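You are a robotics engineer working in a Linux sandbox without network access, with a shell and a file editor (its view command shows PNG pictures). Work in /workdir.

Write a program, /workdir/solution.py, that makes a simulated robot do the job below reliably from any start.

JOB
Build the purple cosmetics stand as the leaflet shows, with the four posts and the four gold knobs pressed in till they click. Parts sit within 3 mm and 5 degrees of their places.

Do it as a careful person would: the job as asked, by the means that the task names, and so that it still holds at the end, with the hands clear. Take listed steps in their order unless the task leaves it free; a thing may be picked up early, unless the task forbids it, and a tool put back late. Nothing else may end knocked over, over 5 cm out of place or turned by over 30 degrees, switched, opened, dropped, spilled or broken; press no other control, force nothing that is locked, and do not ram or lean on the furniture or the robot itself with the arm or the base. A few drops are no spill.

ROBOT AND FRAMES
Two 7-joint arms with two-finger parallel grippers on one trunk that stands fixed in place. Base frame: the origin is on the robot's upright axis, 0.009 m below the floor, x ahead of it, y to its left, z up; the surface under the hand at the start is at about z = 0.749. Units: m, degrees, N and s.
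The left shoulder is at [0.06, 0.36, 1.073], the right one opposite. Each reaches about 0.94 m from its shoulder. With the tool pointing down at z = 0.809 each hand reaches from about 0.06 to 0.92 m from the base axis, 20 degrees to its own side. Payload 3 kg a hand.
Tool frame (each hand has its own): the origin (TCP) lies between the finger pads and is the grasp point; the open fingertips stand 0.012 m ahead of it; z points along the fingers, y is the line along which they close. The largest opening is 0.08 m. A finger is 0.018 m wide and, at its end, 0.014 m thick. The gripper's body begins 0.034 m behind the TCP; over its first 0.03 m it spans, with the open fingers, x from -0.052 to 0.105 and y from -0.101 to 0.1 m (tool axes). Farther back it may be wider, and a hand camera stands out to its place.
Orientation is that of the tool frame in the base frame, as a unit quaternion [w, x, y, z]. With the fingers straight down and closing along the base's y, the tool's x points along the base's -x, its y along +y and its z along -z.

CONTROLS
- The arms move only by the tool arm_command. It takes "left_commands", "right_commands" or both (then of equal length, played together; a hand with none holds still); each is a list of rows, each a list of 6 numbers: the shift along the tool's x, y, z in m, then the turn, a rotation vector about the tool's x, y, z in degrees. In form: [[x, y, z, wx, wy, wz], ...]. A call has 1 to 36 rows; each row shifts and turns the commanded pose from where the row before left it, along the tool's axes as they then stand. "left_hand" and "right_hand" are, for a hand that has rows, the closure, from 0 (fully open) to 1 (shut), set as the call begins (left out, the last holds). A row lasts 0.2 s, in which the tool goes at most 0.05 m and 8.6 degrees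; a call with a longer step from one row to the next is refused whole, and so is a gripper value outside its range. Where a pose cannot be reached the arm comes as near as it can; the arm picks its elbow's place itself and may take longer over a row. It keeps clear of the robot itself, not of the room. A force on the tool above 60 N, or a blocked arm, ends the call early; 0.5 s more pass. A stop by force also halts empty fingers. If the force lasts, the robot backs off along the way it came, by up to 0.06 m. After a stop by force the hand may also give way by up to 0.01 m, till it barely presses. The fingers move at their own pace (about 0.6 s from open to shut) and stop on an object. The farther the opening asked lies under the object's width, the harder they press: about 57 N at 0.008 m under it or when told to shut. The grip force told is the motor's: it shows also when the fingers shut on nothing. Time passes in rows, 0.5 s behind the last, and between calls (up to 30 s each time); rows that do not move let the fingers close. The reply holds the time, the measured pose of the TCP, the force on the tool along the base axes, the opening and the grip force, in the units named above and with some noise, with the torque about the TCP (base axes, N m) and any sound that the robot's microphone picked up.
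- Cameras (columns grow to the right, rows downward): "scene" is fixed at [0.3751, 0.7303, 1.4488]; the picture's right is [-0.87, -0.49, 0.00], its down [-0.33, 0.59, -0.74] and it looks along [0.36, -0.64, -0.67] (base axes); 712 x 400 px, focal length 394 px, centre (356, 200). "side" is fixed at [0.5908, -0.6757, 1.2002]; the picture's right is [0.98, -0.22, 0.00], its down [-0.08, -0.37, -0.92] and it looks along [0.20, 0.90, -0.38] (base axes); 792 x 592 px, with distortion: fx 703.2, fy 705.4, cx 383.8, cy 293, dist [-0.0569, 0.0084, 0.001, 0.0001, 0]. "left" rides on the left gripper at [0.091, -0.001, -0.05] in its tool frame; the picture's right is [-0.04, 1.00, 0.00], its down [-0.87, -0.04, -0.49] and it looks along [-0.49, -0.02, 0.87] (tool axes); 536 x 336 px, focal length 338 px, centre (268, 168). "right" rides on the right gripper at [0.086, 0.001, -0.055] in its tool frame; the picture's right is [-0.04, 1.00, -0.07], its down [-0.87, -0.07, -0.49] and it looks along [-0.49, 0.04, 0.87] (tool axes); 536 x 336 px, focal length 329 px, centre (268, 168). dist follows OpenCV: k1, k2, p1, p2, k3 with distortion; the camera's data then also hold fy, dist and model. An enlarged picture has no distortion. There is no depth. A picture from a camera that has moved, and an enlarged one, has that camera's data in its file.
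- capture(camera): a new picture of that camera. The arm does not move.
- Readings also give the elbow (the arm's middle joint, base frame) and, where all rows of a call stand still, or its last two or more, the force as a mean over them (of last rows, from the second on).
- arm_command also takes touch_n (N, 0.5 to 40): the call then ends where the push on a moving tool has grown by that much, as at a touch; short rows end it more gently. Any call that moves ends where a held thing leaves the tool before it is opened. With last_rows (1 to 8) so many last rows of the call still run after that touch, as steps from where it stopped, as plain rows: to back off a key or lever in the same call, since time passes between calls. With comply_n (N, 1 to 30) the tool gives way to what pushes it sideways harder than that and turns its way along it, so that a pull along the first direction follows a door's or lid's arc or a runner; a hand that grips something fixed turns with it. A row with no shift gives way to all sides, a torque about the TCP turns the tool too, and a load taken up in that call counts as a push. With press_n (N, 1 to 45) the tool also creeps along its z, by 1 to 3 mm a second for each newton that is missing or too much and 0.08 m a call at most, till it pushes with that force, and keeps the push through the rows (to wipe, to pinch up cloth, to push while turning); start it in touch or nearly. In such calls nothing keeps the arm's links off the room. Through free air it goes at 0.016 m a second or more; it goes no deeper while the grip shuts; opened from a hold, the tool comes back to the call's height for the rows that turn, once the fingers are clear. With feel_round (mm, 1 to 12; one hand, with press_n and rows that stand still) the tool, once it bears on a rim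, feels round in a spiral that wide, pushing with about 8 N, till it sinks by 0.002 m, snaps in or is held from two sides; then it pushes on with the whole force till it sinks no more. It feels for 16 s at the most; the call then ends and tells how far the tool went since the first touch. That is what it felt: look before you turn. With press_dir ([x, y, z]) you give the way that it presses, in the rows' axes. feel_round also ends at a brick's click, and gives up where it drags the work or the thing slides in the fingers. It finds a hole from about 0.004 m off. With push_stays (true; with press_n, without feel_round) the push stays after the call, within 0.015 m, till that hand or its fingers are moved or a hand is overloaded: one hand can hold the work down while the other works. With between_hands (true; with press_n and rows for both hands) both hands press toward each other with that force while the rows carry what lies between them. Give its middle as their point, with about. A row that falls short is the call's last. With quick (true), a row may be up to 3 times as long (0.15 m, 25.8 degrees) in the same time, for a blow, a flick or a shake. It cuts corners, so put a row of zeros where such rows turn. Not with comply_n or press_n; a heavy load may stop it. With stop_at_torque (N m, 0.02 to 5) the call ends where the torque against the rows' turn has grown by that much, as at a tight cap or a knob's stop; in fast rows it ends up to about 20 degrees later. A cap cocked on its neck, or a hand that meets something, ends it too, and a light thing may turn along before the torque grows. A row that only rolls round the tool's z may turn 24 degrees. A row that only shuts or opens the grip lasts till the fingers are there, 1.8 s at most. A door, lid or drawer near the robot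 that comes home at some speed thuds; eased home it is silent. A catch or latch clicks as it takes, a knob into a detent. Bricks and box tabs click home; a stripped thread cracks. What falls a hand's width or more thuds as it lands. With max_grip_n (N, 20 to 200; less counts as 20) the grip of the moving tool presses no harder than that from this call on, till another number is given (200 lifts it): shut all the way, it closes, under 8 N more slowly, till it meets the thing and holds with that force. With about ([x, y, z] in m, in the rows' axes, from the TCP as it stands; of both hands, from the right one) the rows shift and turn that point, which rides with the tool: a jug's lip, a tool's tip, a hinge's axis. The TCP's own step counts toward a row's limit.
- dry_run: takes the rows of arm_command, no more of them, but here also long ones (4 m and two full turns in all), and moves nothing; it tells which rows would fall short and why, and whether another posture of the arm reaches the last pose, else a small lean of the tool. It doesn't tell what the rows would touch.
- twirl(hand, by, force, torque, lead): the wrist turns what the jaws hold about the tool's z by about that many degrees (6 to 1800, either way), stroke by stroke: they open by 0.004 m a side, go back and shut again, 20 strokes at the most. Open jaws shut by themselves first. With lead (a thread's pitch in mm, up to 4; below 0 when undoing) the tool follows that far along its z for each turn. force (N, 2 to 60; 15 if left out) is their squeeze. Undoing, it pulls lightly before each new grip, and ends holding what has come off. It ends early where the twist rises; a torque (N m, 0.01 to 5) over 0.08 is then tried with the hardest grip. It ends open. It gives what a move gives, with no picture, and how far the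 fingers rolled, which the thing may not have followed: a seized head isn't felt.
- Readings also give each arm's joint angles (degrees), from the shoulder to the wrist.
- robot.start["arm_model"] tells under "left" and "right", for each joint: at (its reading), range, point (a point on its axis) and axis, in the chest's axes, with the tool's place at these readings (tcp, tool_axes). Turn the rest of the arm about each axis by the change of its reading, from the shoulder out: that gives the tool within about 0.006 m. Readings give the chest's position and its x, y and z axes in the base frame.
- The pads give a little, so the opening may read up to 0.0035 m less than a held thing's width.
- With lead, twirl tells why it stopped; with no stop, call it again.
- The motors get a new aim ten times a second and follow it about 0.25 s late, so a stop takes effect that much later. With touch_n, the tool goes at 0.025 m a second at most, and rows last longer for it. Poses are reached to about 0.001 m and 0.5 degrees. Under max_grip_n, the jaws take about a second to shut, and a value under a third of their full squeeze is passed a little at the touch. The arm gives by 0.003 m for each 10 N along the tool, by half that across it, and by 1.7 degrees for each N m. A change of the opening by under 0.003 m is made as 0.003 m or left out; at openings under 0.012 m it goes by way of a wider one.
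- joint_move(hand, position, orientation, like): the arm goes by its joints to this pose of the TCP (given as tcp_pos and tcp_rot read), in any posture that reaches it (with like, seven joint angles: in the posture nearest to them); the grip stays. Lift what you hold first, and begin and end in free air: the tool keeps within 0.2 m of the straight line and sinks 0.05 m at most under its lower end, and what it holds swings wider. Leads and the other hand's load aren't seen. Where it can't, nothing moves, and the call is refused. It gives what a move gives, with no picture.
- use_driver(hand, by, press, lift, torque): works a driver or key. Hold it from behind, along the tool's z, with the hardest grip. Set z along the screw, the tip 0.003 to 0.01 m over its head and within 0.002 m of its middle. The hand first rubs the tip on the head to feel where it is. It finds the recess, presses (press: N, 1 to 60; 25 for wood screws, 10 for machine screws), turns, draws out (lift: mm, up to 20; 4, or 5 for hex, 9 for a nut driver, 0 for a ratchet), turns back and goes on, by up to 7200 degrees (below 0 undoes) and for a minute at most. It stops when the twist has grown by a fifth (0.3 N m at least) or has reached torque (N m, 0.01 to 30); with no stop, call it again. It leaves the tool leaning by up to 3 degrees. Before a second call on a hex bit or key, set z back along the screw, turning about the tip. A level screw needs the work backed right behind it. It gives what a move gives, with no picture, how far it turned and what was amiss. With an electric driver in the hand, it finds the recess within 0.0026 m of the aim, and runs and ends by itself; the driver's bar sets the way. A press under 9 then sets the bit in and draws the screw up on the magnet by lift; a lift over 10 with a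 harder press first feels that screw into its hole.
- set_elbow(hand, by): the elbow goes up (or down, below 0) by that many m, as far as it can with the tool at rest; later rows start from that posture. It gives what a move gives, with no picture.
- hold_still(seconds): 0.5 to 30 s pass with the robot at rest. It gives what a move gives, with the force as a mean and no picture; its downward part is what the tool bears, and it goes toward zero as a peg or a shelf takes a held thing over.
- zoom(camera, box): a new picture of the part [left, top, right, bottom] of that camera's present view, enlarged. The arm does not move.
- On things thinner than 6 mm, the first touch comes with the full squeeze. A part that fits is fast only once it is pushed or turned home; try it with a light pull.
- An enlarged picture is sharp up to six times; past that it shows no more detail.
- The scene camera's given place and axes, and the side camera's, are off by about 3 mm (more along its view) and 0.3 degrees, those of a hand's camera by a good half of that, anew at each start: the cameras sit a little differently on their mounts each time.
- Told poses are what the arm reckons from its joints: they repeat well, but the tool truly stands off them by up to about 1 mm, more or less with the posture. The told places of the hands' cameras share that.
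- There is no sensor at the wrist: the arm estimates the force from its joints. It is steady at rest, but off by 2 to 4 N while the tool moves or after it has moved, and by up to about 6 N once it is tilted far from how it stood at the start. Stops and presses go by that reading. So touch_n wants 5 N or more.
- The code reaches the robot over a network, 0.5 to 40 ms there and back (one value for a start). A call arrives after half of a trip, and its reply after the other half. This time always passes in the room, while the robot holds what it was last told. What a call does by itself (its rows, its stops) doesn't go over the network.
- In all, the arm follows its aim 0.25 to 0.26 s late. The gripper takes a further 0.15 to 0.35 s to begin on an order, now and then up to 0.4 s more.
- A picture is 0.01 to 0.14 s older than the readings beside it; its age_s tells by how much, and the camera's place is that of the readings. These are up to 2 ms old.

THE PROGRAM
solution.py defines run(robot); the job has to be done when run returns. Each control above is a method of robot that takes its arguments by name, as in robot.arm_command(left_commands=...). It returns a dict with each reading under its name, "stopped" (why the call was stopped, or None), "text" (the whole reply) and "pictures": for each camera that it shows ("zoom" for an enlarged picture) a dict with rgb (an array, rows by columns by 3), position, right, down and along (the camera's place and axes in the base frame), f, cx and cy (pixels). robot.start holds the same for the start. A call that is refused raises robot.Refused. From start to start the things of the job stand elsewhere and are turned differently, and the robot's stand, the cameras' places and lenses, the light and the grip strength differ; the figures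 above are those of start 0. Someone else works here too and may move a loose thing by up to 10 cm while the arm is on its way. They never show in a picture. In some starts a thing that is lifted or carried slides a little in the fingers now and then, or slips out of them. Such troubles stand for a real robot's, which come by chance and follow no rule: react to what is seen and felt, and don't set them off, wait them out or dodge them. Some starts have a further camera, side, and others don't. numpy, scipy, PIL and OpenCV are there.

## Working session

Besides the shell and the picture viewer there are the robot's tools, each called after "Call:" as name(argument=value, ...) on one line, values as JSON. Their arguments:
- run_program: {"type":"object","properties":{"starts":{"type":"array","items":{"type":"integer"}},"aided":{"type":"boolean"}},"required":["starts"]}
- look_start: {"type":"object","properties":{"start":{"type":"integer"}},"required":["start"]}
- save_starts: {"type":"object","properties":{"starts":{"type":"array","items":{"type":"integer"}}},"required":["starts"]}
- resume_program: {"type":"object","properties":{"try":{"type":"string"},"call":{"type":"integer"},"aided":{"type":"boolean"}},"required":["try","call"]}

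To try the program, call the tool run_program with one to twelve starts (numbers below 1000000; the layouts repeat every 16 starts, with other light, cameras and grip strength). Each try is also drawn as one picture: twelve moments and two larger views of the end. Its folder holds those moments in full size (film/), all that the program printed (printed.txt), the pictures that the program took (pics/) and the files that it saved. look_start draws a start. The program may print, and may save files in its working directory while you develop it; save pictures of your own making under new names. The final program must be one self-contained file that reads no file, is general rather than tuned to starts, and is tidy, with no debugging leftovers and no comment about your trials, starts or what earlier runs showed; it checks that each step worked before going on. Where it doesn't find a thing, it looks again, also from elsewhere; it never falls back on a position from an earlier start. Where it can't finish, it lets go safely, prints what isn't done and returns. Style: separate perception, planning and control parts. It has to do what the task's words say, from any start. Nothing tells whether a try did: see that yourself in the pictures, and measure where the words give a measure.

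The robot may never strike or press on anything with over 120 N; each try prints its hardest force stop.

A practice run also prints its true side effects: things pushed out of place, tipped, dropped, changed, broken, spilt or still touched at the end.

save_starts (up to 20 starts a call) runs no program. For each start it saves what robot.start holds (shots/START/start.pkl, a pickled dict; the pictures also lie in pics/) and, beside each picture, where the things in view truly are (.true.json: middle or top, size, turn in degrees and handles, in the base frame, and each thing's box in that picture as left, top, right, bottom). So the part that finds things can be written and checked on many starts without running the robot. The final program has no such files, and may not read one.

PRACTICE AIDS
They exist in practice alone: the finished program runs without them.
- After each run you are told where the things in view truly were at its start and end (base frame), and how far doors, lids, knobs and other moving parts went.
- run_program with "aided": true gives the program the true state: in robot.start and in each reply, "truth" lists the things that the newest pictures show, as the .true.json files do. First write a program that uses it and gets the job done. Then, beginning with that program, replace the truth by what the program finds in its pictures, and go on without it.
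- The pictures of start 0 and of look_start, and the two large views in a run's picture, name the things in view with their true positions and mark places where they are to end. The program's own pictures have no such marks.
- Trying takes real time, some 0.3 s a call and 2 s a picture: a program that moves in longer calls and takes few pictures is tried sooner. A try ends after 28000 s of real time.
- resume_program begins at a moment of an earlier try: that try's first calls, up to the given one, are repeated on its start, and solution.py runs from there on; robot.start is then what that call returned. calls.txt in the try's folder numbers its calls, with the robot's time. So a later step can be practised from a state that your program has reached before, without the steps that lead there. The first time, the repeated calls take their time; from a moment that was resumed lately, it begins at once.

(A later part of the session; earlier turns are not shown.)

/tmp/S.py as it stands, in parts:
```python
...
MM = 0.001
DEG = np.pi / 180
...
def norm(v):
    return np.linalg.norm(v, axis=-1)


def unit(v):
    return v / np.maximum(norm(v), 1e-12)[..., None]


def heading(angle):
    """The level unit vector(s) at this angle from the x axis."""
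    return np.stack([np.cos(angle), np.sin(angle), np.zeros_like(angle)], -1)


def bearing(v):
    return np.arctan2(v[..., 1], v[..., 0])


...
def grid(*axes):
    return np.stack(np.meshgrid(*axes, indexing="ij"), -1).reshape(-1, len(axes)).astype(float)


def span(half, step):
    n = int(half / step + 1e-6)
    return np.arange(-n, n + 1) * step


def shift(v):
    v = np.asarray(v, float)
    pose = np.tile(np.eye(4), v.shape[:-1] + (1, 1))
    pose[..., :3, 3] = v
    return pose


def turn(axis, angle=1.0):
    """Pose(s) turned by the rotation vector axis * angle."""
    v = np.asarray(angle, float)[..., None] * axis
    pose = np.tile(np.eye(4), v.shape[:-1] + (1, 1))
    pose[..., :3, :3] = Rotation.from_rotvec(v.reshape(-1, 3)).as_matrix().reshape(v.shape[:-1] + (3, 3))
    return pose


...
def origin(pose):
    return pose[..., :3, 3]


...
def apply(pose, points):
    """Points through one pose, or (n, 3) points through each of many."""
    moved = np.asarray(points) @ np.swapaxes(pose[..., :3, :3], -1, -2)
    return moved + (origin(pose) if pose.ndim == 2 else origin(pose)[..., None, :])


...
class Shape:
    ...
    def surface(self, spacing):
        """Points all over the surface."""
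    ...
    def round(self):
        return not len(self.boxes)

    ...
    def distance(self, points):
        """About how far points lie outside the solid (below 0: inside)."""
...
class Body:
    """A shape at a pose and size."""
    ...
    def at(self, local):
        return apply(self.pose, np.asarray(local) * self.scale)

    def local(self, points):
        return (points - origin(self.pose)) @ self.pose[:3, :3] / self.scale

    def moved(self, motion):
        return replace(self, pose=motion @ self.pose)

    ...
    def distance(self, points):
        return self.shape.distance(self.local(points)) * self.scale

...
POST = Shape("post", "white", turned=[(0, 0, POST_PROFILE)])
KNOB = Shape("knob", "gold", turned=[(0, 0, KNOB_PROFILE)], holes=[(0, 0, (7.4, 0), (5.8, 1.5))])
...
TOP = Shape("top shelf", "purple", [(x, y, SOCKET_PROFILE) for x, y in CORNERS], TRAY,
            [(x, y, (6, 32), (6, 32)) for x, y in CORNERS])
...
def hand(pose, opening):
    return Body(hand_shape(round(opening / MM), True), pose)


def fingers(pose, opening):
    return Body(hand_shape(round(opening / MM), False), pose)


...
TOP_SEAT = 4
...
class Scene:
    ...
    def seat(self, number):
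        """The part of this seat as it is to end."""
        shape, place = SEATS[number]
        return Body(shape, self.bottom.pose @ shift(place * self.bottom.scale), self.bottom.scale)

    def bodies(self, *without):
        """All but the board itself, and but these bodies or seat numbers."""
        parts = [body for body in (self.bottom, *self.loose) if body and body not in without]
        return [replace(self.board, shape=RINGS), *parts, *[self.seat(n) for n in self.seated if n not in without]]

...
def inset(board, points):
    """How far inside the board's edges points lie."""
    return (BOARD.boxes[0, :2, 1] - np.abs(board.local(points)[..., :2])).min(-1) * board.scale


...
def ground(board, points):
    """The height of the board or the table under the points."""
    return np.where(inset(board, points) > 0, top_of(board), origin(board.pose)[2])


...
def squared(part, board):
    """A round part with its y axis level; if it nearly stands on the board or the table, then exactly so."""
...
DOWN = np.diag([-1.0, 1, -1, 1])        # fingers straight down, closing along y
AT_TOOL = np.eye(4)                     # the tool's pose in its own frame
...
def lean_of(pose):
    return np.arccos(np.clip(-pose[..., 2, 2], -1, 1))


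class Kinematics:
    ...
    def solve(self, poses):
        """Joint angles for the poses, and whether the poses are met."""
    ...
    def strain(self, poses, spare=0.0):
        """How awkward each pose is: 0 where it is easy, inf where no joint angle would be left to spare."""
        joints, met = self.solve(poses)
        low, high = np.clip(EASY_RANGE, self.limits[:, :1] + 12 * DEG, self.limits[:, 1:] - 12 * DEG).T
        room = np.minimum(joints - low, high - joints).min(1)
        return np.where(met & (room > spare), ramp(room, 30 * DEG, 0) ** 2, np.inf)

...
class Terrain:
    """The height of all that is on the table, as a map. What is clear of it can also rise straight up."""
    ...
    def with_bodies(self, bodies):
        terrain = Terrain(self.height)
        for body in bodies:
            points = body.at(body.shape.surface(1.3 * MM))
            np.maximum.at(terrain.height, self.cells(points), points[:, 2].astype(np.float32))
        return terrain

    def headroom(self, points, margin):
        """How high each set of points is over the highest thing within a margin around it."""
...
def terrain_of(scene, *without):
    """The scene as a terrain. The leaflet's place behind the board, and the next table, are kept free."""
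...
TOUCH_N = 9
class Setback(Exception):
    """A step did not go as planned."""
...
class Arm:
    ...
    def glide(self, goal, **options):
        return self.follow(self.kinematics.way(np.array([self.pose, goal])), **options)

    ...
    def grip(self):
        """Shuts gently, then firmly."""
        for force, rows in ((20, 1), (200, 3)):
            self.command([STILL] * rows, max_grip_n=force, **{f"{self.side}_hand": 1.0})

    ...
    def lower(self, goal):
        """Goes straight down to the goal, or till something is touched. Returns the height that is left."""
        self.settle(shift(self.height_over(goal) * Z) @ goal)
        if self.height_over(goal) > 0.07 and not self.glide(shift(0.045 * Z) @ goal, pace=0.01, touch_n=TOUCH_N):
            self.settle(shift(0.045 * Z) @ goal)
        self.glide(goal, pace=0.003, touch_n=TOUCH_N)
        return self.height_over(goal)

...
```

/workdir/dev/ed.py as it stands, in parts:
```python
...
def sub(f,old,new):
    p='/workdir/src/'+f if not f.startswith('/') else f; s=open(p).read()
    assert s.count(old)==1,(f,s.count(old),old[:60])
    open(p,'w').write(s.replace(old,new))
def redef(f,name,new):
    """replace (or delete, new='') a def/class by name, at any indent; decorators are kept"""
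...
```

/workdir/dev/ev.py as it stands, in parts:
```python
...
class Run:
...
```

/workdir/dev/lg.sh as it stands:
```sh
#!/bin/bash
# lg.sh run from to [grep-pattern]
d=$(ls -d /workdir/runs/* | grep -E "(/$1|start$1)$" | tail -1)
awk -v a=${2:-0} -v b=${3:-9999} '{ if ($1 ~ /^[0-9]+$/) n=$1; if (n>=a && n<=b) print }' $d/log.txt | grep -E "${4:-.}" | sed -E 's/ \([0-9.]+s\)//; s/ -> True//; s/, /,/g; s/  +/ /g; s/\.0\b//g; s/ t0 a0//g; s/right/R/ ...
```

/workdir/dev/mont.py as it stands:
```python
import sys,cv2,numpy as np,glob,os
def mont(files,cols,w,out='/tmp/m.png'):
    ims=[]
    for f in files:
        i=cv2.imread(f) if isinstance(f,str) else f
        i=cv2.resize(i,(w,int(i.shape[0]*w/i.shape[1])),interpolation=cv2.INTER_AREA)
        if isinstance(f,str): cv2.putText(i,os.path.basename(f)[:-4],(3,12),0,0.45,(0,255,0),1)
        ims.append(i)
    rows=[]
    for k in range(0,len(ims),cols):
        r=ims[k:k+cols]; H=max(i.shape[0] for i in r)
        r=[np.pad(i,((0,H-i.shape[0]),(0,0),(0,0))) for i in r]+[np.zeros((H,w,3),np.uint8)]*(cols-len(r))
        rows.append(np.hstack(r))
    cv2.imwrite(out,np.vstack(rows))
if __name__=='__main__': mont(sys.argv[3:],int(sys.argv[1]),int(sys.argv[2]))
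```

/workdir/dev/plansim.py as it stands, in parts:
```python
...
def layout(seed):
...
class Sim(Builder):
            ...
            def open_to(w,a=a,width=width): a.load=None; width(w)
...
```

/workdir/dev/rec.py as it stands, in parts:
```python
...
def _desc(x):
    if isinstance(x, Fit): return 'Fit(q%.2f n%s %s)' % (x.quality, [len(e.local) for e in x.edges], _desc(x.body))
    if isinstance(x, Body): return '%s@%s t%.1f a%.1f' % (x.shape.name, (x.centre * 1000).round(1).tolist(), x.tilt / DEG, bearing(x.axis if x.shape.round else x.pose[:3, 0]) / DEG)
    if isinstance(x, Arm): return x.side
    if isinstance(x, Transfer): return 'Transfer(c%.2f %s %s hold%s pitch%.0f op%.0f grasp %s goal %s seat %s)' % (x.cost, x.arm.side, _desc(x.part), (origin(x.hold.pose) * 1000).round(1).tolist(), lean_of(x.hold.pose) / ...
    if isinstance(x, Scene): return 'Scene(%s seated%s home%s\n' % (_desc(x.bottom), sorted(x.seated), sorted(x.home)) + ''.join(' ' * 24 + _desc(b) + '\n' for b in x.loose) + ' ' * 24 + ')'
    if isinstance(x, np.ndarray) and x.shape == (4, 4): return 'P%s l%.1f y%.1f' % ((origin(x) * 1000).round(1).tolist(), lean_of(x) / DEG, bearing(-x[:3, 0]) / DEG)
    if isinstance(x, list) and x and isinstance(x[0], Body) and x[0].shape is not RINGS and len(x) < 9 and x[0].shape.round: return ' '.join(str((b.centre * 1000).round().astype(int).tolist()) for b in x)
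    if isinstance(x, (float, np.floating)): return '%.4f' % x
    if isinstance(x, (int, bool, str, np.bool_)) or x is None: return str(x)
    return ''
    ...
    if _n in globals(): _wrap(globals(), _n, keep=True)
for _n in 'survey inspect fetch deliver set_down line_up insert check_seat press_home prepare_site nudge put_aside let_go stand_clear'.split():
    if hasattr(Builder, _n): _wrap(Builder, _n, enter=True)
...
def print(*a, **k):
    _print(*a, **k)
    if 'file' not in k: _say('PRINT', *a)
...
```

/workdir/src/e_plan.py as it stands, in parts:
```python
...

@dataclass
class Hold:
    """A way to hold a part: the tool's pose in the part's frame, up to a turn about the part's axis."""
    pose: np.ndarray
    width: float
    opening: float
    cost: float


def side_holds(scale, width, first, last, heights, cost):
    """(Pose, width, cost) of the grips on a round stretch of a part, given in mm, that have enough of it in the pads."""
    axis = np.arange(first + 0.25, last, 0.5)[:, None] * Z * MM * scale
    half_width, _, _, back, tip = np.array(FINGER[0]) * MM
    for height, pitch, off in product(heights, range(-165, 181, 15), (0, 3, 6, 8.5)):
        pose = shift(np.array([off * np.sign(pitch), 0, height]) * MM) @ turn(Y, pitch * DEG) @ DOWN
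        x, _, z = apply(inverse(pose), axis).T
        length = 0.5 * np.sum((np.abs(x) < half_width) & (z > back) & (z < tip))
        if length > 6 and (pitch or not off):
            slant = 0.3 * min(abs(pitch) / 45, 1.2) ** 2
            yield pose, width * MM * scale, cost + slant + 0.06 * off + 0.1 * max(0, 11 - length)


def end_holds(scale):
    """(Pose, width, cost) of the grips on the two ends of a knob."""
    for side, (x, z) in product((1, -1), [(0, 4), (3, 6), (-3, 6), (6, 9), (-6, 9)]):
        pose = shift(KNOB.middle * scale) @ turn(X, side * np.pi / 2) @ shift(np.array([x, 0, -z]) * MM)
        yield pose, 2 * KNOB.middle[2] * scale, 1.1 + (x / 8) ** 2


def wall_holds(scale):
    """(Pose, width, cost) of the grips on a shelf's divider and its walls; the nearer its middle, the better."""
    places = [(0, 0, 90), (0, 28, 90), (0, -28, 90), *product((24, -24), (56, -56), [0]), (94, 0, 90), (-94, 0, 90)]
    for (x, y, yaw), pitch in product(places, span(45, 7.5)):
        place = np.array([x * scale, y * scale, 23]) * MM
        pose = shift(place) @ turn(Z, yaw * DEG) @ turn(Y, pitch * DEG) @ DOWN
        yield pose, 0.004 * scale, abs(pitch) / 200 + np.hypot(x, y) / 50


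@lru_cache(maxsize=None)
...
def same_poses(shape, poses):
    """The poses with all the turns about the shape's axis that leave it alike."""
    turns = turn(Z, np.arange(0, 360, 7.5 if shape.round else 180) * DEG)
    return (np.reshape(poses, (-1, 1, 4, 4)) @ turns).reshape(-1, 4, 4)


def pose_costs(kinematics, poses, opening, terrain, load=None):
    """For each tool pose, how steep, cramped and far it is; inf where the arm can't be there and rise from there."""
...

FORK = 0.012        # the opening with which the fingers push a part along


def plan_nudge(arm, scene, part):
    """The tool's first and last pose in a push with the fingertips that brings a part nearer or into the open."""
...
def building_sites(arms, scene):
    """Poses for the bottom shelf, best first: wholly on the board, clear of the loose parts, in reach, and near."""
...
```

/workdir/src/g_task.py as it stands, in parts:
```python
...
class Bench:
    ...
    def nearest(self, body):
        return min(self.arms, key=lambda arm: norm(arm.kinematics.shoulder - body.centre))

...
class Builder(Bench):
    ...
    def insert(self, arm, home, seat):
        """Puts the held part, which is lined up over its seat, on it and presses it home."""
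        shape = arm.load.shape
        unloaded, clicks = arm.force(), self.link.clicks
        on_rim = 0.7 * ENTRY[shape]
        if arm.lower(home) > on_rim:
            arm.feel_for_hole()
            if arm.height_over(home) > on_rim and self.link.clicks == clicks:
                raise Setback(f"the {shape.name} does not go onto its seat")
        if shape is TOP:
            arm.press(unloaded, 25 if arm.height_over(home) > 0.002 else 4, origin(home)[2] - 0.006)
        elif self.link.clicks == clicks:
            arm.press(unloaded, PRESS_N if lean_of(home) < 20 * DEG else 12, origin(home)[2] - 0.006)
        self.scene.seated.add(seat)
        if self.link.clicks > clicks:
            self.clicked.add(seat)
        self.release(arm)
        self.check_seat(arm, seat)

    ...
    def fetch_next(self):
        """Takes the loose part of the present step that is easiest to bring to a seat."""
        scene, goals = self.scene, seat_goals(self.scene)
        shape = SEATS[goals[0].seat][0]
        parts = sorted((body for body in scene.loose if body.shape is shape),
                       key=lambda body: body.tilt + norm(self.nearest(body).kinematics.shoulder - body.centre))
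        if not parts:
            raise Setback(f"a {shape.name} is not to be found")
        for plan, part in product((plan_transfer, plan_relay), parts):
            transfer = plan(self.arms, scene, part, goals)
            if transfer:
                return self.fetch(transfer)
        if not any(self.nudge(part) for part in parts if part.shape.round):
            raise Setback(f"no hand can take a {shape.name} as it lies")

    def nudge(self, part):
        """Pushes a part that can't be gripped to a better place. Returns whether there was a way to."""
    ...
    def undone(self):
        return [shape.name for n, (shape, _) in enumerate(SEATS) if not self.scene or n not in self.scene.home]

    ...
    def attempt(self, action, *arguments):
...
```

```bash
cd /workdir; W=220 dev/lg.sh 027_start13 192 207;  W=220 dev/lg.sh 027_start13 262 274; echo; W=220 dev/lg.sh 027_start14 185 201; echo;  W=220 dev/lg.sh 027_start15 95 105; W=220 dev/lg.sh 027_start15 172 185
```

```text
 194 377.4 travel R P[824.4,-243.1,996.6] l26.3 y80
 195 377.4 #42 track bottom shelf@[741.9,-98.1,771.5] t0 a151.2 -> Fit(q0.70 n[24,105,103] bottom shelf@[743.6,-98.8,771.5] t0 a151.6)
 195 377.4 #43 refine Fit(q0.87 n[256,180,169] post@[855.8,-93.9,848.2] t0.1 a59.7) off [0.2 0.2 0.7] scale 1.0274
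 195 377.4 #44 plan_transfer top shelf@[737.4,166.5,771.5] t0 a43.7 -> Transfer(c1.70 L top shelf@[737.4,166.5,771.5] t0 a43.7 hold[-24.7,-57.5,23] pitch8 op20 grasp P[715.5,225.2,778.1] l7.5 y-136.3 goal [744,-99,880] s
 195 377.4 fetch Transfer(c1.70 L top shelf@[737.4,166.5,771.5] t0 a43.7 hold[-24.7,-57.5,23] pitch8 op20 grasp P[715.5,225.2,778.1] l7.5 y-136.3 goal [744,-99,880] seat 4)
 197 384.8 travel L P[729.6,238.7,926.8] l7.5 y-136.3
 198 384.8 #45 track top shelf@[737.4,166.5,771.5] t0 a43.7 -> Fit(q0.77 n[195] top shelf@[737.3,168.5,771.5] t0 a43.7)
 199 387.2 travel L P[715.4,227.1,778.1] l7.5 y-136.3
 203 393.5 lower L P[715.4,227.1,778.1] l7.5 y-136.3 -> 0.0010
 204 394.7 . arm_command L [0.7155,0.2272,0.7791] F [0.25,0.5,0.79] w 0.0034 24.3 
 205 395.8 . arm_command L [0.7155,0.2272,0.7791] F [0.36,0.48,0.78] w 0.0034 24.3 
 206 397.2 . arm_command L [0.7152,0.2271,0.822] F [-0.4,0.5,-1.2] w 0 15.2 {'stopped': 'stopped in row 5 (L hand): the held thing L the tool; the comman'}
 206 397.2 PRINT Setback: the top shelf slipped out of the L hand.
 207 400.6 survey 
 262 550.1 #57 track knob@[584.6,-150.1,767.4] -> Fit(q0.76 n[217] knob@[584.9,-149.5,767.4] t0 a113.2)
 263 551.7 travel L P[582.2,-150.6,771.1] l15 y22.5
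 270 564.4 lower L P[582.2,-150.6,771.1] l15 y22.5 -> -0.0005
 271 566.3 . arm_command L [0.5819,-0.1505,0.7706] F [1.07,-0.78,-0.46] w 0 0 
 272 567.5 . arm_command L [0.5818,-0.1505,0.7706] F [1.06,-0.84,-0.46] w 0 0 
 273 568.6 PRINT Setback: the L hand did not get hold of the knob.
 274 572.8 survey 

 185 379.5 #38 track bottom shelf@[717,-91.6,776.9] t0 a-65.9 -> Fit(q0.66 n[97,177] bottom shelf@[717.3,-91.8,776.9] t0 a-65.8)
 185 379.5 #39 fit_in_hand post@[729.3,16.1,879.3] t0.3 a68.4 P[729.2,16.9,930.2] l0.6 y76.7 -> Fit(q0.90 n[192,117] post@[729,15.9,879.5] t0.4 a72.9)
 185 379.5 -> P[729.7,16.8,901.3] l0.2 y76.7
 185 379.5 insert R P[729.7,16.8,901.3] l0.2 y76.7 1
 190 386 . arm_command R [0.7301,0.0165,0.9138] F [0,0.9,-0.8] w 0.0107 27 {'stopped': 'stopped in row 9 (R hand): the force on the tool changed by as muc'}
 190 386 lower R P[729.7,16.8,901.3] l0.2 y76.7 -> 0.0125
 191 403.7 . arm_command R [0.7259,0.02,0.9015] F [0.12,-0.04,6.57] w 0.0107 27.3 {'the R tool went since the first touch': [-0.0046,0.0027,-0.0006]}
 191 403.7 feel_for_hole R -> None
 191 403.7 press R 50 0.8953
 192 404.8 . arm_command R [0.726,0.0205,0.9015] F [-0.03,-2.78,11.03] w 0.0107 27.6 
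 193 405.9 . arm_command R [0.7268,0.0206,0.9013] F [-0.97,-1.89,15.42] w 0.0107 27.9 
 194 407 . arm_command R [0.7262,0.0207,0.9011] F [0.54,-0.85,18.94] w 0.0107 28 
 195 408.1 . arm_command R [0.7266,0.0201,0.9003] F [-0.41,-1.33,21.91] w 0.0107 27.7 {'heard': 'snap'}
 196 409.2 . arm_command R [0.7263,0.0209,0.9001] F [0.6,-1.4,8] w 0.0107 27.7 
 196 409.2 
 198 412.5 check_seat R 1
 200 412.5 #40 track bottom shelf@[717.3,-91.8,776.9] t0 a-65.8 -> Fit(q0.33 n[27,231] bottom shelf@[723.5,-84.8,776.8] t0 a-65.2)
 200 412.5 PRINT Setback: the stand is not where it was.
 201 414.1 survey 

 95 249.2 travel L P[686.6,337.3,1091.8] l18.1 y-55.8
 96 249.2 #16 find_stand -> Scene(bottom shelf@[659.8,-72.1,768.7] t0 a77 seated[] home[]
 top shelf@[729.8,175.4,768.7] t0 a13.3
 )
 96 249.2 #17 standing_posts board@[738.9,-98.6,746.3] t0 a-102.4 -> [670,-309,825] [771,-307,825] [791,-241,825] [709,-277,825]
 96 249.2 #18 likely_knobs board@[738.9,-98.6,746.3] t0 a-102.4 -> [633,-340,765] [747,-128,765] [606,-436,751] [779,-451,751]
 96 249.2 prepare_site 
 96 249.2 #19 plan_transfer knob@[746.6,-128.7,764.8] -> Transfer(c2.00 R knob@[746.6,-128.7,764.8] hold[-8.5,0,16] pitch15 op37 grasp P[754.8,-130.9,769.1] l15 y165 goal [733,5,904] seat None)
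 96 249.2 #20 plan_transfer post@[670.1,-308.5,825.4] -> Transfer(c0.01 R post@[670.1,-308.5,825.4] hold[0,0,122.1] pitch0 op27 grasp P[670.1,-308.5,875.2] l0 y52.5 goal [692,-174,769] seat 2)
 96 249.2 fetch Transfer(c0.01 R post@[670.1,-308.5,825.4] hold[0,0,122.1] pitch0 op27 grasp P[670.1,-308.5,875.2] l0 y52.5 goal [692,-174,769] seat 2)
 98 259.1 travel R P[670.1,-308.5,935.2] l0 y52.5
 99 259.1 #21 track post@[670.1,-308.5,825.4] -> Fit(q0.89 n[263] post@[669.2,-307.7,825.4] t0 a-18.8)
 100 260.6 travel R P[669.2,-307.7,875.2] l0 y52.5
 101 265.4 lower R P[669.2,-307.7,875.2] l0 y52.5 -> -0.0001
 102 267.3 . arm_command R [0.6696,-0.308,0.8752] F [-3.4,-2.31,1.13] w 0.0108 20.8 
 103 268.4 . arm_command R [0.6696,-0.308,0.8752] F [-3.39,-2.29,1.14] w 0.0105 62.3 
 104 269.9 . arm_command R [0.6692,-0.3078,0.9312] F [-1.7,-1.1,-1.6] w 0.0015 0 {'stopped': 'stopped in row 6 (R hand): the held thing L the tool; the comma'}
 104 269.9 PRINT Setback: the post slipped out of the R hand.
 105 271.4 survey 
 175 397.8 . arm_command R [0.6267,0.0314,0.904] F [-0.8,-0.5,-0.2] w 0.0105 61.9 {'stopped': 'stopped in row 9 (R hand): the force on the tool changed by as muc'}
 175 397.8 lower R P[626.8,31,890.7] l0.3 y77.2 -> 0.0133
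 176 415.5 . arm_command R [0.63,0.0364,0.8918] F [-1.05,-1.07,7.41] w 0.0105 60.7 {'the R tool went since the first touch': [0.0026,0.0046,-0.0001]}
 176 415.5 feel_for_hole R -> None
 176 415.5 press R 50 0.8847
 177 416.7 . arm_command R [0.6308,0.0359,0.8919] F [-4.62,0.13,10.95] w 0.0105 61.2 
 178 417.8 . arm_command R [0.6308,0.0364,0.8918] F [-3.08,-2.97,15.81] w 0.0105 61.4 
 179 418.9 . arm_command R [0.6301,0.0367,0.8906] F [-6.18,-2.98,19.7] w 0.0105 60.9 {'heard': 'snap'}
 180 419.9 . arm_command R [0.6311,0.0358,0.8906] F [-2.5,-1.1,8.3] w 0.0105 62 
 180 419.9 
 182 423.2 check_seat R 0
 184 423.2 #39 track bottom shelf@[659.5,-71.3,768.7] t0 a77.1 -> Fit(q0.59 n[174,202] bottom shelf@[661.8,-70.2,768.8] t0 a76.2)
 184 423.2 #40 refine Fit(q0.88 n[227,195] post@[631.2,34.7,841.4] t0 a103.5) off [0.5 3. 0.4] scale 0.9770
 184 423.2 PRINT Setback: the post does not look seated.
 185 424.9 survey 
```

```bash
cd /workdir; cat dev/plansim.py; cat dev/lib.py | head -60; cat dev/ed.py; cat dev/mk.sh; cat dev/res.py
```

```text
# planning-only simulation on random layouts: plansim.py seed_from seed_to [-v]
import sys,time,types; sys.path.insert(0,'/workdir/dev')
from ev import *
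R=Run('026_start7'); V='-v' in sys.argv
def layout(seed):
    g=np.random.default_rng(seed); u=g.uniform; sc=u(.94,1.04); y=u(-.23,.12)
    board=Body(BOARD,shift([u(.70,.78),y,u(.732,.75)])@turn(Z,(-90+55*y+u(-4,4))*DEG),sc)
    def put(shape,x,y,yaw=0):
        p=apply(board.pose,np.array([x,y,0])*MM); p[2]=ground(board,p) if shape.round else top_of(board); return Body(shape,shift(p)@turn(Z,yaw),sc)
    rings=replace(board,shape=RINGS); B=[]
    def add(f,gap):
        for _ in range(999):
            b=f(); flat=b.skin*(1,1,0)+(top_of(board)+.003)*Z
            if all(o.distance(flat).min()>gap for o in B) and rings.distance(flat).min()>0.001 and (not b.shape.round or abs(inset(board,b.centre)+.004)>.009): B.append(b); return
    add(lambda:put(BOTTOM,u(-35,35),u(-110,20),u(0,7)),0); add(lambda:put(TOP,u(-290,-190),u(-60,30),u(0,7)),.004)
    for x,y in product((160,230),(0,80)): add(lambda:put(POST,x*sc+u(-33,33),y*sc+u(-33,33)),.004)
    for _ in range(4): add(lambda:put(KNOB,*([u(-120,250),u(-180,-80)] if u()<.4 else [u(200,375),u(-170,170)])),.004)
    return Scene(board,B[0],B[1:])
class Sim(Builder):
    def __init__(s,scene):
        s.link=types.SimpleNamespace(clicks=0); s.arms=R[44][0]; s.scene=scene; s.in_doubt=False; s.confirmed=[]; s.log=[]
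        s.transfer=s.site=s.aim=None; s.site_ready=False; s.clicked=set(); s.silent_presses=Counter()
        for a in s.arms:
            def setpose(p,a=a): a.link.readings[a.side+'_tcp_pos']=origin(p); a.link.readings[a.side+'_tcp_rot']=np.roll(Rotation.from_matrix(p[:3,:3]).as_quat(),1)
            def width(w,a=a): a.link.readings[a.side+'_gripper_width']=w
            def open_to(w,a=a,width=width): a.load=None; width(w)
            def press(*x): s.link.clicks+=1
            a.play=lambda poses,setpose=setpose,**k:setpose(poses[-1]); setpose(a.kinematics.parking); a.open_to=open_to; a.press=press; a.force=lambda:np.zeros(3)
            a.grip=lambda width=width:width(s.next.hold.width)
    def unwind(s,arm): pass
    def survey(s): s.in_doubt=False
    def picture(s,arm,focus=None):
        o=s.other(arm); v=arm.sight(arm.pose); return replace(v,screens=v.screens+[hand(o.pose,o.opening)])
    def fetch(s,t):
        s.next=t; s.log.append('%s%s%s:%.1f/l%d'%(t.arm.side[0].upper(),t.part.shape.name[0],'' if t.goal.seat is not None else '*',t.cost,lean_of(t.grasp)/DEG+.5)+('w' if not t.part.shape.round and norm(origin(t.hold.pose)[:2])>0 else '')); super().fetch(t)
    def sight_load(s,arm,goal): return motion_between(arm.load.moved(arm.pose),goal.pose)@arm.pose
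    def check_seat(s,arm,seat): pass
    def nudge(s,part):
        st=plan_nudge(s.nearest(part),s.scene,part); s.log.append('nudge')
        if super().nudge(part): s.scene.loose.remove(part); s.scene.loose.append(part.moved(shift(.7*origin(st[1]-st[0])))); return True
    def attempt(s,action,*a):
        s.aim=None
        try: action(*a)
        except Setback as e:
            s.log.append('<%s>'%e); s.in_doubt=True; s.shun_aim()
            if sum(l[0]=='<' for l in s.log)>=3 or 'no hand' in str(e): raise KeyboardInterrupt
    def stand_clear(s): pass
S.track=lambda body,*a,**k:types.SimpleNamespace(quality=1,body=body); S.print=lambda *a:None
if __name__=='__main__':
  for seed in range(int(sys.argv[1]),int(sys.argv[2])):
    sc=layout(seed); b=Sim(sc); t=time.time()
    try: b.build()
    except KeyboardInterrupt: pass
    odd=[l for l in b.log if V or l[0] in '<n' or '*' in l or 'w' in l or float(l.split(':')[1].split('/')[0])>2.5]
    print(seed,'FAIL' if b.undone() else 'ok','%ds'%(time.time()-t),' '.join(odd),[(p.shape.name[0],(sc.board.local(p.centre)[:2]*sc.board.scale*1000).round().astype(int).tolist(),round(norm((p.centre-b.nearest(p).kinematics.shoulder)[:2]),3)) for p in [sc.bottom]+sc.loose if p and p.shape.name in ('bottom shelf',b.undone()[0])] if b.undone() else '',flush=True)
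import glob,sys,types,pickle,os
import numpy as np, cv2
np.set_printoptions(precision=4,suppress=True,linewidth=200)
S=types.ModuleType('S'); sys.modules['S']=S
_src=''.join(open(f).read() for f in sorted(glob.glob('/workdir/src/[a-y]_*.py')))
open('/tmp/S.py','w').write(_src)
exec(compile(_src,'/tmp/S.py','exec'),S.__dict__)
globals().update({k:v for k,v in S.__dict__.items() if not k.startswith('__')})
from mont import mont
def mkview(p,src='x'):
    T=np.eye(4); T[:3,:3]=Rotation.from_matrix(np.array([p['right'],p['down'],p['along']]).T).as_matrix(); T[:3,3]=p['position']
    return View(src,p['rgb'],T,p['f'],np.array([p['cx'],p['cy']])-.5)
def tcp(st,h):
    q=st[h+'_tcp_rot']; T=shift(st[h+'_tcp_pos']); T[:3,:3]=Rotation.from_quat([*q[1:],q[0]]).as_matrix(); return T
def dots(im,uv,col,k=1,r=12):
    for u in uv:
        if abs(u).max()<1e4: cv2.circle(im,(int(((u[0]+.5)*k-.5)*16),int(((u[1]+.5)*k-.5)*16)),r,col,-1,cv2.LINE_AA,4)
def overlay(v,bodies,k=1,others=()):
    im=cv2.resize(v.rgb[...,::-1],None,fx=k,fy=k,interpolation=cv2.INTER_CUBIC)
    for b in bodies:
        e=outline(b,v,others); uv=v.project(b.at(e.local)); dots(im,uv[e.outer],(0,255,0),k); dots(im,uv[~e.outer],(255,255,0),k)
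    return im
def showfit(fit,k=1):
    out=[]
    for e,a in zip(fit.edges,fit.agreement):
        im=cv2.resize(e.view.rgb[...,::-1],None,fx=k,fy=k,interpolation=cv2.INTER_CUBIC); uv=e.view.project(fit.body.at(e.local))
        dots(im,uv[a>.4],(0,255,0),k); dots(im,uv[a<=.4],(0,0,255),k); out.append(im)
    return out
def loaddata(run):
    d=pickle.load(open(f'/workdir/runs/{run}/data.pkl','rb')); T={}
    for s in d['shots']:
        s['view']=View(s['source'],cv2.imdecode(s['rgb'],1),s['pose'],s['f'],s['middle'],[fingers(s['tool'],s['opening']),hand(s['otool'],s['oopening'])])
        if s['tag']!='cal':
          for t in s['truth']:
            if not any(u['name']==t['name'] and norm(np.array(u['centre'])-t['centre'])<.01 for u in T.values()): T[len(T)]=t
    d['truth']=list(T.values()); return d
def tbody(t):
    sh={'bottom shelf':BOTTOM,'top shelf':TOP,'stand post':POST,'post knob':KNOB,'stand board':BOARD}[t['name']]
    sc={'stand post':t['size'][2]/.148,'post knob':t['size'][2]/.024,'stand board':t['size'][0]/.55}.get(t['name'],t['size'][0]/.212)
    return Body(sh,shift([*t['centre'][:2],t['foot_top_z'][0]])@turn(Z,t['yaw']*DEG),sc)
import re
def sub(f,old,new):
    p='/workdir/src/'+f if not f.startswith('/') else f; s=open(p).read()
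    assert s.count(old)==1,(f,s.count(old),old[:60])
    open(p,'w').write(s.replace(old,new))
def redef(f,name,new):
    """replace (or delete, new='') a def/class by name, at any indent; decorators are kept"""
    p='/workdir/src/'+f; L=open(p).read().split('\n')
    idx=[i for i,l in enumerate(L) if re.match(r'\s*(def|class) %s\b'%name,l)]; assert len(idx)==1,(f,name,idx)
    i=idx[0]; ind=len(L[i])-len(L[i].lstrip()); j=i+1
    while j<len(L) and (not L[j].strip() or len(L[j])-len(L[j].lstrip())>ind): j+=1
    k=j
    while not L[k-1].strip(): k-=1
    if new.strip(): L[i:k]=new.strip('\n').split('\n')
    elif j<len(L): L[i:j]=[]
    else:
        L[i:]=[]
        while not L[-1].strip(): L.pop()
        L.append('')
    open(p,'w').write('\n'.join(L))
#!/bin/bash
cd /workdir; (cat src/*.py; if [ -n "$1" ]; then echo "DROPS = $1"; fi; cat dev/rec.py) > solution.py; python dev/lint.py && cd /tmp && python /workdir/solution.py && wc -l /workdir/src/*.py | tail -1; date
# res.py run event_no_of_a_plan_transfer ["python code"]: makes solution.py resumable at that event's call
import sys,pickle
d=pickle.load(open(f'/workdir/runs/{sys.argv[1]}/events.pkl','rb')); name,a,k=d['events'][int(sys.argv[2])]
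assert name.startswith('plan_'); casts={}
for n,x,_ in d['events']:
    if n=='find_stand':
        for v in x[0]: casts[v[1]]=v[7]
blob=pickle.dumps(dict(start=d['start'],arms=a[0],scene=a[1],casts=casts,code=sys.argv[3] if len(sys.argv)>3 else ''))
open('/workdir/solution.py','a').write('RESUME = %r\n'%blob)
```

```bash
cd /workdir; which git; mkdir -p bak && cp -r src bak/src_ctx4 && cat > /tmp/e.py <<'EOF'
import sys; sys.path.insert(0,'/workdir/dev')
from ed import *
sub('e_plan.py','''FORK = 0.012        # the opening with which the fingers push a part along


''','''@dataclass
class Drag:
    """A grip with which a thing is slid along without being lifted."""
    arm: object
    opening: float
    grasp: np.ndarray
    move: np.ndarray


DRAG_MOVES = np.concatenate([length * heading(np.arange(0, 360, 15) * DEG) for length in (0.02, 0.04, 0.07)])
DRAG_SHARES = np.linspace(0.1, 1, 10)[:, None]


def crowding(points, terrain):
    """How much of what is around them stands higher than each set of points, 0 to 1."""
    return np.mean([terrain.headroom(points[..., None, :], margin * MM) < -0.003 for margin in (8, 14, 24, 40)], (0, -1))


def best_drag(arms, grips, gains, before, after):
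    """The drag that gains most, or None. grips: (tool poses, opening, costs); before, after: the terrains."""
    poses, opening, costs = grips
    options = []
    for arm in arms:
        first = costs + pose_costs(arm.kinematics, poses, opening, before)
        for k, m in product(np.argsort(first)[:4], np.argsort(-gains)[:8]):
            if np.isfinite(first[k]) and gains[m] > 0.02:
                later = pose_costs(arm.kinematics, shift(DRAG_SHARES * DRAG_MOVES[m]) @ poses[k], opening, after)
                options.append((first[k] + later.max() - 10 * gains[m], Drag(arm, opening, poses[k], DRAG_MOVES[m])))
    return min([(np.inf, None), *options], key=lambda option: option[0])[1]


def slides_freely(body, terrain):
    """For each of the drag moves, whether the body neither meets anything nor loses the ground."""
    return np.array([np.abs(terrain.headroom(body.skin + (DRAG_SHARES * move)[:, None], 0)).max() < 0.004
                     for move in DRAG_MOVES])


''')
redef('e_plan.py','plan_nudge','''
def plan_knob_drag(arms, scene, part):
    """Pinches a knob however it lies, to bring it nearer or into the open."""
    if part.shape is not KNOB:
        return None
    terrain, moves = terrain_of(scene, part), np.vstack([0 * Z, DRAG_MOVES])
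    reach = np.min([norm((part.centre + moves - arm.kinematics.shoulder)[:, :2]) for arm in arms], 0)
    hardship = crowding(part.skin + moves[:, None], terrain) + 6 * np.maximum(reach - 0.76, 0) + norm(moves)
    yaw, pitch, x, z = grid(range(0, 360, 10), span(60, 7.5), span(6, 3), [3, 6, 9]).T
    poses = (shift(part.centre) @ turn(Z, yaw * DEG) @ turn(Y, pitch * DEG) @ DOWN
             @ shift(np.column_stack([x, 0 * x, -z]) * MM))
    grips = poses, 0.035 * part.scale, (x / 8) ** 2 + (z / 10) ** 2
    return best_drag(arms, grips, (hardship[0] - hardship[1:]) * slides_freely(part, terrain), terrain, terrain)


def plan_stand_drag(arms, scene, part):
    """Takes the stand by its upper shelf, to draw it away from a part that lies against it."""
    bottom, roofed = scene.bottom, TOP_SEAT in scene.seated
    shelf = scene.seat(TOP_SEAT) if roofed else bottom
    stand = Terrain(0).with_bodies([bottom, *map(scene.seat, scene.seated)])
    around = terrain_of(scene, part, bottom, *scene.seated)
    gains = crowding(part.skin, stand) - crowding(part.skin - DRAG_MOVES[:, None], stand) - norm(DRAG_MOVES)
    gains *= slides_freely(bottom, around) & (inset(scene.board, bottom.skin + DRAG_MOVES[:, None]).min(1) > 0)
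    gains *= bottom.distance(part.skin - 0.005 * unit(DRAG_MOVES)[:, None]).min(1) > bottom.distance(part.skin).min()
    poses, width, costs = map(np.array, zip(*wall_holds(shelf.scale)))
    grips = np.concatenate(same_poses(TOP, shelf.pose)[:, None] @ poses), width[0] + 0.016, np.tile(costs, 2)
    return best_drag(arms, grips, gains, terrain_of(scene, TOP_SEAT if roofed else bottom), around.with_bodies([part]))
''')
sub('g_task.py','''        if not any(self.nudge(part) for part in parts if part.shape.round):
            raise Setback(f"no hand can take a {shape.name} as it lies")
''','''        for plan, part in product((plan_knob_drag, plan_stand_drag), parts):
            drag = plan(self.arms, scene, part)
            if drag:
                return self.drag(drag)
        raise Setback(f"no hand can take a {shape.name} as it lies")
''')
redef('g_task.py','nudge','''
    def drag(self, drag):
        """Slides a thing along, so that a part which can't be taken comes free."""
        arm, self.confirmed = drag.arm, []
        self.aim = arm, drag.grasp
        arm.open_to(drag.opening)
        self.reach(arm, drag.grasp)
        if arm.lower(drag.grasp) > 0.003:
            raise Setback(f"the {arm.side} hand met something on its way down")
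        arm.grip()
        arm.glide(shift(drag.move) @ arm.pose, pace=0.003, touch_n=TOUCH_N)
        arm.open_to(drag.opening)
        self.in_doubt = True
''')
sub('g_task.py','''        if arm.lower(home) > on_rim:
''','''        if all(arm.lower(home) > on_rim for _ in range(2)):
''')
sub('/workdir/dev/rec.py','plan_nudge','plan_knob_drag plan_stand_drag')
sub('/workdir/dev/rec.py','prepare_site nudge','prepare_site drag')
sub('/workdir/dev/rec.py',"    if isinstance(x, Arm): return x.side\n","    if isinstance(x, Arm): return x.side\n    if isinstance(x, Drag): return 'Drag(%s %s by %s)' % (x.arm.side, _desc(x.grasp), (x.move * 1000).round().tolist())\n")
sub('/workdir/dev/plansim.py','''    def nudge(s,part):
        st=plan_nudge(s.nearest(part),s.scene,part); s.log.append('nudge')
        if super().nudge(part): s.scene.loose.remove(part); s.scene.loose.append(part.moved(shift(.7*origin(st[1]-st[0])))); return True
''','''    def drag(s,d):
        s.next=types.SimpleNamespace(hold=types.SimpleNamespace(width=d.opening)); super().drag(d); sc=s.scene; s.log.append('nudge%s/l%d/%dmm'%('K' if d.opening>.03 else 'S',lean_of(d.grasp)/DEG+.5,norm(d.move)*1000+.5))
        if d.opening>.03: part=min(sc.loose,key=lambda b:norm(b.centre-origin(d.grasp))); sc.loose.remove(part); sc.loose.append(part.moved(shift(d.move)))
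        else: sc.bottom=sc.bottom.moved(shift(d.move))
''')
EOF
python /tmp/e.py; cat > dev/dropsim.py <<'EOF'
# planning-only simulation of dropped parts: dropsim.py from to [kinds]
from plansim import *
def dropped(seed,kind):
    g=np.random.default_rng(seed+1000); u=g.uniform; sc=layout(seed); b=Sim(sc); b.site_ready=True
    sites=building_sites(b.arms,sc); sc.bottom=replace(sc.bottom,pose=sites[0].pose)
    sc.loose=[p for p in sc.loose if p.shape is not KNOB or sc.bottom.distance(p.centre)>.04]
    if kind=='p':
        k=g.integers(0,4); sc.seated=set(g.permutation(4)[:k].tolist()); posts=[p for p in sc.loose if p.shape is POST]
        for p in posts: sc.loose.remove(p)
        sc.seated=set(g.permutation(4)[:3].tolist()); shape=POST; tilt=90
    else:
        sc.seated=set(range(5))|set((5+g.permutation(4)[:3]).tolist()); sc.loose=[]; shape=KNOB; tilt=g.choice([0,90,90,90,90,150.5,180])
    sc.home=set(sc.seated); b.clicked=set(sc.seated); s=sc.board.scale
    while True:
        body=Body(shape,turn(Z,u(0,7))@turn(Y,tilt*DEG),s); body=body.moved(shift(-body.centre*(1,1,0)-Z*body.at(shape.surface(1.3*MM))[:,2].min()))
        if kind=='t': p=sc.seat(4).at(np.array([u(-80,80),u(-45,45),4.3])*MM)
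        else:
            p=sc.bottom.centre+heading(u(0,7))*u(.08,.2) if u()<.6 else sc.board.at(np.array([u(0,380),u(-230,170),0])*MM)
            p[2]=ground(sc.board,p)
        body=body.moved(shift(p)); obs=sc.bodies()+[sc.board]; pts=lambda b:b.at(shape.surface(2.5*MM))+.0004*Z
        free=lambda b:all(o.distance(pts(b)).min()>0 for o in obs) and sc.board.local(pts(b))[:,1].max()<.165 and (kind=='t' or ground(sc.board,b.centre)==p[2])
        if not free(body) or (kind!='t' and np.all(np.abs(sc.bottom.local(body.centre)[:2])<(.096,.058))): continue
        w=heading(bearing(body.axis)+np.pi/2 if tilt==90 else u(0,7))
        if w@(sc.bottom.centre-body.centre)<0 and kind!='t' and u()<.7: w=-w
        for _ in range(int(u(0,120))):
            if not free(body.moved(shift(w*MM))): break
            body=body.moved(shift(w*MM))
        sc.loose.append(squared(body,sc.board)); return b,sc.loose[-1]
if __name__=='__main__':
  for seed in range(int(sys.argv[1]),int(sys.argv[2])):
    for kind in sys.argv[3]:
        b,p=dropped(seed,kind); sc=b.scene; t=time.time(); n=len(b.undone())
        info='t%d gap%.0f board%s r%.2f'%(p.tilt/DEG+.5,1000*sc.bottom.distance(p.skin).min(),(sc.board.local(p.centre)[:2]*1000).round().astype(int).tolist(),norm((p.centre-b.nearest(p).kinematics.shoulder)[:2]))+(' in%s'%(sc.bottom.local(p.centre)[:2]*1000).round() if kind=='t' else '')
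        try:
            for _ in range(16):
                if len(b.undone())==n: b.attempt(b.step)
        except KeyboardInterrupt: pass
        print(seed,kind,'FAIL' if len(b.undone())==n else 'ok','%ds'%(time.time()-t),info,' '.join(b.log),flush=True)
EOF
cd dev; cat > /tmp/t.py <<'EOF'
import sys,time; sys.path.insert(0,'/workdir/dev')
from ev import *
r=Run('027_start9'); arms,scene,part,goals=r[88]
for f in (plan_knob_drag,plan_stand_drag):
    t=time.time(); d=f(arms,scene,part); print(d and (d.arm.side,origin(d.grasp),lean_of(d.grasp)/DEG,d.move),time.time()-t)
EOF
python /tmp/t.py; cat ps.sh
```

```text
None 0.4051213264465332
('right', array([ 0.6705, -0.0817,  0.9084]), np.float64(8.537736462515939e-07), array([0.  , 0.04, 0.  ])) 0.8529243469238281
#!/bin/bash
cd /workdir; m=$(( ($1+$2)/2 )); (OMP_NUM_THREADS=1 python dev/plansim.py $1 $m $3 > /tmp/a.txt 2>&1 & OMP_NUM_THREADS=1 python dev/plansim.py $m $2 $3 > /tmp/b.txt 2>&1; wait); cat /tmp/a.txt /tmp/b.txt | sed 's/np.float64//g' | grep -E "${G:-FAIL|<|nudge|rror}" | cut -c1-260; cat /tmp/a.txt /tmp/b.txt | grep -c ' ok 'which: no git in (/usr/local/sbin:/usr/local/bin:/usr/sbin:/usr/bin:/sbin:/bin)
```

```bash
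cd /workdir/dev; cat > /tmp/t.py <<'EOF'
import sys,time; sys.path.insert(0,'/workdir/dev')
from ev import *
r=Run('027_start9'); arms,scene,part,goals=r[88]
terrain=terrain_of(scene,part)
print(slides_freely(part,terrain).reshape(3,-1).astype(int))
yaw, pitch, x, z = grid(range(0, 360, 10), span(60, 7.5), span(6, 3), [3, 6, 9]).T
poses = (shift(part.centre) @ turn(Z, yaw * DEG) @ turn(Y, pitch * DEG) @ DOWN @ shift(np.column_stack([x, 0 * x, -z]) * MM))
op=.035*part.scale
a=terrain.headroom(apply(poses,fingers(AT_TOOL,op).skin),.002)>.0015; b=terrain.headroom(apply(poses,hand(AT_TOOL,op).skin),.002)>.0015
print(a.sum(),b.sum()); print(np.column_stack([yaw,pitch,x,z])[b][:40]); 
k=arms[1].kinematics; print(k.strain(poses[b])); print(np.degrees(k.solve(poses[b])[0])[::4].round())
EOF
python /tmp/t.py
```

```text
[[0 0 0 0 0 0 0 0 0 0 0 0 1 1 1 1 1 1 1 1 1 1 0 0]
 [0 0 0 0 0 0 0 0 0 0 0 0 0 1 1 1 1 1 1 1 1 1 1 0]
 [0 0 0 0 0 0 0 0 0 0 0 0 0 1 1 1 1 1 1 1 1 1 1 1]]
156 0
[]Traceback (most recent call last):
  File "/tmp/t.py", line 11, in <module>
    k=arms[1].kinematics; print(k.strain(poses[b])); print(np.degrees(k.solve(poses[b])[0])[::4].round())
                                ~~~~~~~~^^^^^^^^^^
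  File "/tmp/S.py", line 1031, in strain
    joints, met = self.solve(poses)
                  ~~~~~~~~~~^^^^^^^
  File "/tmp/S.py", line 1021, in solve
    if norm(error).max() < 0.2 * MM:
       ~~~~~~~~~~~~~~~^^
    return umr_maximum(a, axis, None, out, keepdims, initial, where)
ValueError: zero-size array to reduction operation maximum which has no identity
```

```bash
cd /workdir; (OMP_NUM_THREADS=1 timeout 560 python dev/dropsim.py 0 14 kt > /tmp/a.txt 2>&1 & OMP_NUM_THREADS=1 timeout 560 python dev/dropsim.py 0 24 p > /tmp/b.txt 2>&1; wait); cat /tmp/a.txt /tmp/b.txt | cut -c1-200
```

```text
0 k ok 26s t90 gap7 board[3, -134] r0.56 nudgeK/l60/40mm Lk:2.0/l60
0 t ok 29s t90 gap102 board[7, -45] r0.64 in[-26.  -3.] Rk*:6.4/l8 Rk:1.6/l30
1 k ok 35s t90 gap68 board[-141, 28] r0.68 Lk*:6.7/l23 Rk:1.7/l30
1 t ok 76s t90 gap94 board[-22, 76] r0.76 in[-68. -42.] nudgeS/l0/40mm Lk*:6.0/l0 Lk:1.7/l45
2 k ok 66s t90 gap73 board[-92, -177] r0.64 nudgeK/l8/40mm Lk*:7.4/l0 Lk:1.7/l30
2 t ok 58s t90 gap96 board[66, -42] r0.68 in[-52. -39.] nudgeK/l0/40mm Rk*:8.9/l15 Rk:1.7/l30
3 k FAIL 55s t90 gap17 board[-95, 67] r0.84 nudgeS/l0/40mm <no hand can take a knob as it lies>
3 t ok 56s t90 gap95 board[-22, -58] r0.70 in[14. 12.] nudgeK/l0/40mm Rk*:8.8/l0 Rk:1.8/l60
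4 k ok 24s t90 gap156 board[290, -167] r0.54 Rk*:9.3/l23 Rk:1.9/l30
4 t ok 29s t90 gap103 board[11, -106] r0.68 in[19. 31.] nudgeS/l0/70mm Rk:1.4/l60
5 k ok 4s t90 gap267 board[352, -247] r0.43 Rk:4.7/l30
5 t ok 64s t90 gap102 board[-27, -102] r0.64 in[19. 17.] nudgeK/l0/40mm Rk*:7.5/l8 Rk:1.8/l30
0 p FAIL 36s t90 gap1 board[-83, -82] r0.65 nudgeS/l0/20mm <no hand can take a post as it lies>
1 p ok 2s t90 gap1 board[15, -142] r0.58 Rp:1.4/l60
2 p FAIL 33s t90 gap38 board[118, -194] r0.53 <no hand can take a post as it lies>
3 p FAIL 27s t90 gap66 board[84, 109] r0.80 <no hand can take a post as it lies>
4 p ok 27s t90 gap41 board[234, -119] r0.59 Rp*:9.1/l15 Rp:1.9/l45
5 p ok 69s t90 gap35 board[-5, -189] r0.57 nudgeS/l0/20mm Lp*:9.9/l8 Lp:1.3/l45
6 p FAIL 59s t90 gap1 board[47, 105] r0.80 nudgeS/l0/20mm <no hand can take a post as it lies>
7 p ok 65s t90 gap11 board[-33, 64] r0.80 nudgeS/l0/40mm Lp*:11.3/l8 Rp:1.8/l33
8 p FAIL 67s t90 gap0 board[37, 39] r0.76 nudgeS/l0/20mm <no hand can take a post as it lies>
9 p ok 22s t90 gap32 board[-121, -49] r0.74 Lp*:5.9/l0 Rp:1.4/l60
10 p FAIL 70s t90 gap1 board[53, 88] r0.80 nudgeS/l0/40mm <no hand can take a post as it lies>
11 p ok 1s t90 gap106 board[-40, -297] r0.54 Lp:2.1/l45
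12 p ok 28s t90 gap25 board[-24, -219] r0.51 Rp*:8.5/l15 Rp:1.7/l45
```

```bash
cd /workdir; ls shots | head -50 | tr '\n' ' '; python - <<'EOF'
import cv2,glob,sys
sys.path.insert(0,'dev')
from mont import mont
ims=[cv2.imread(glob.glob(f'shots/{s}/pics/*scene.png')[0]) for s in (1,2,5,9)]
mont(ims,2,712)
EOF
```

```text
0 1 10 11 12 13 14 15 16 17 18 19 2 20 21 22 23 24 25 26 27 28 29 3 30 31 33 36 4 49 5 6 7 8 9 
```

View /tmp/m.png

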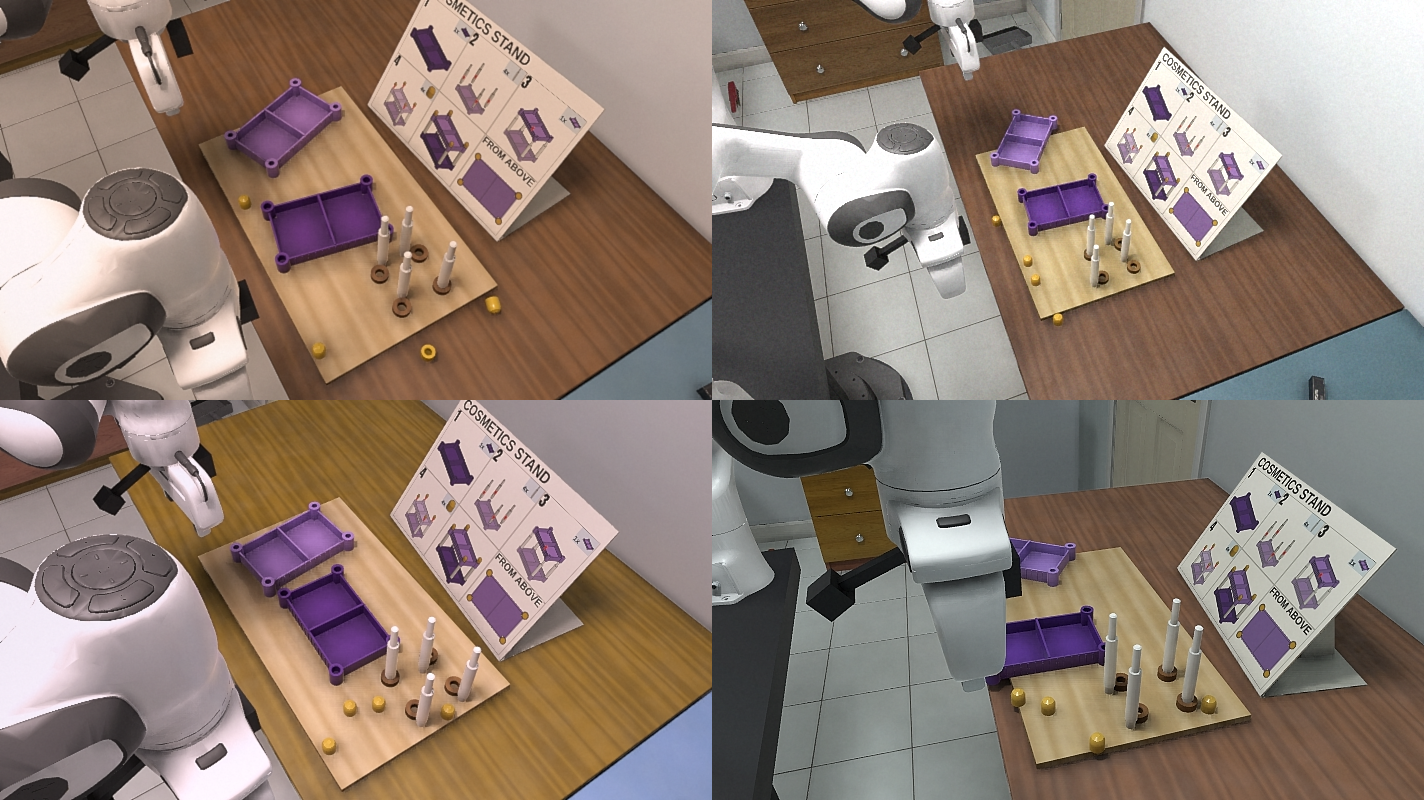

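```bash
cd /workdir; dev/mk.sh "{('post',2):0.5, ('post',4):0.8, ('knob',2):0.5, ('knob',4):0.85}"
```

```text
  2189 total
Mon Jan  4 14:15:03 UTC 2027
```

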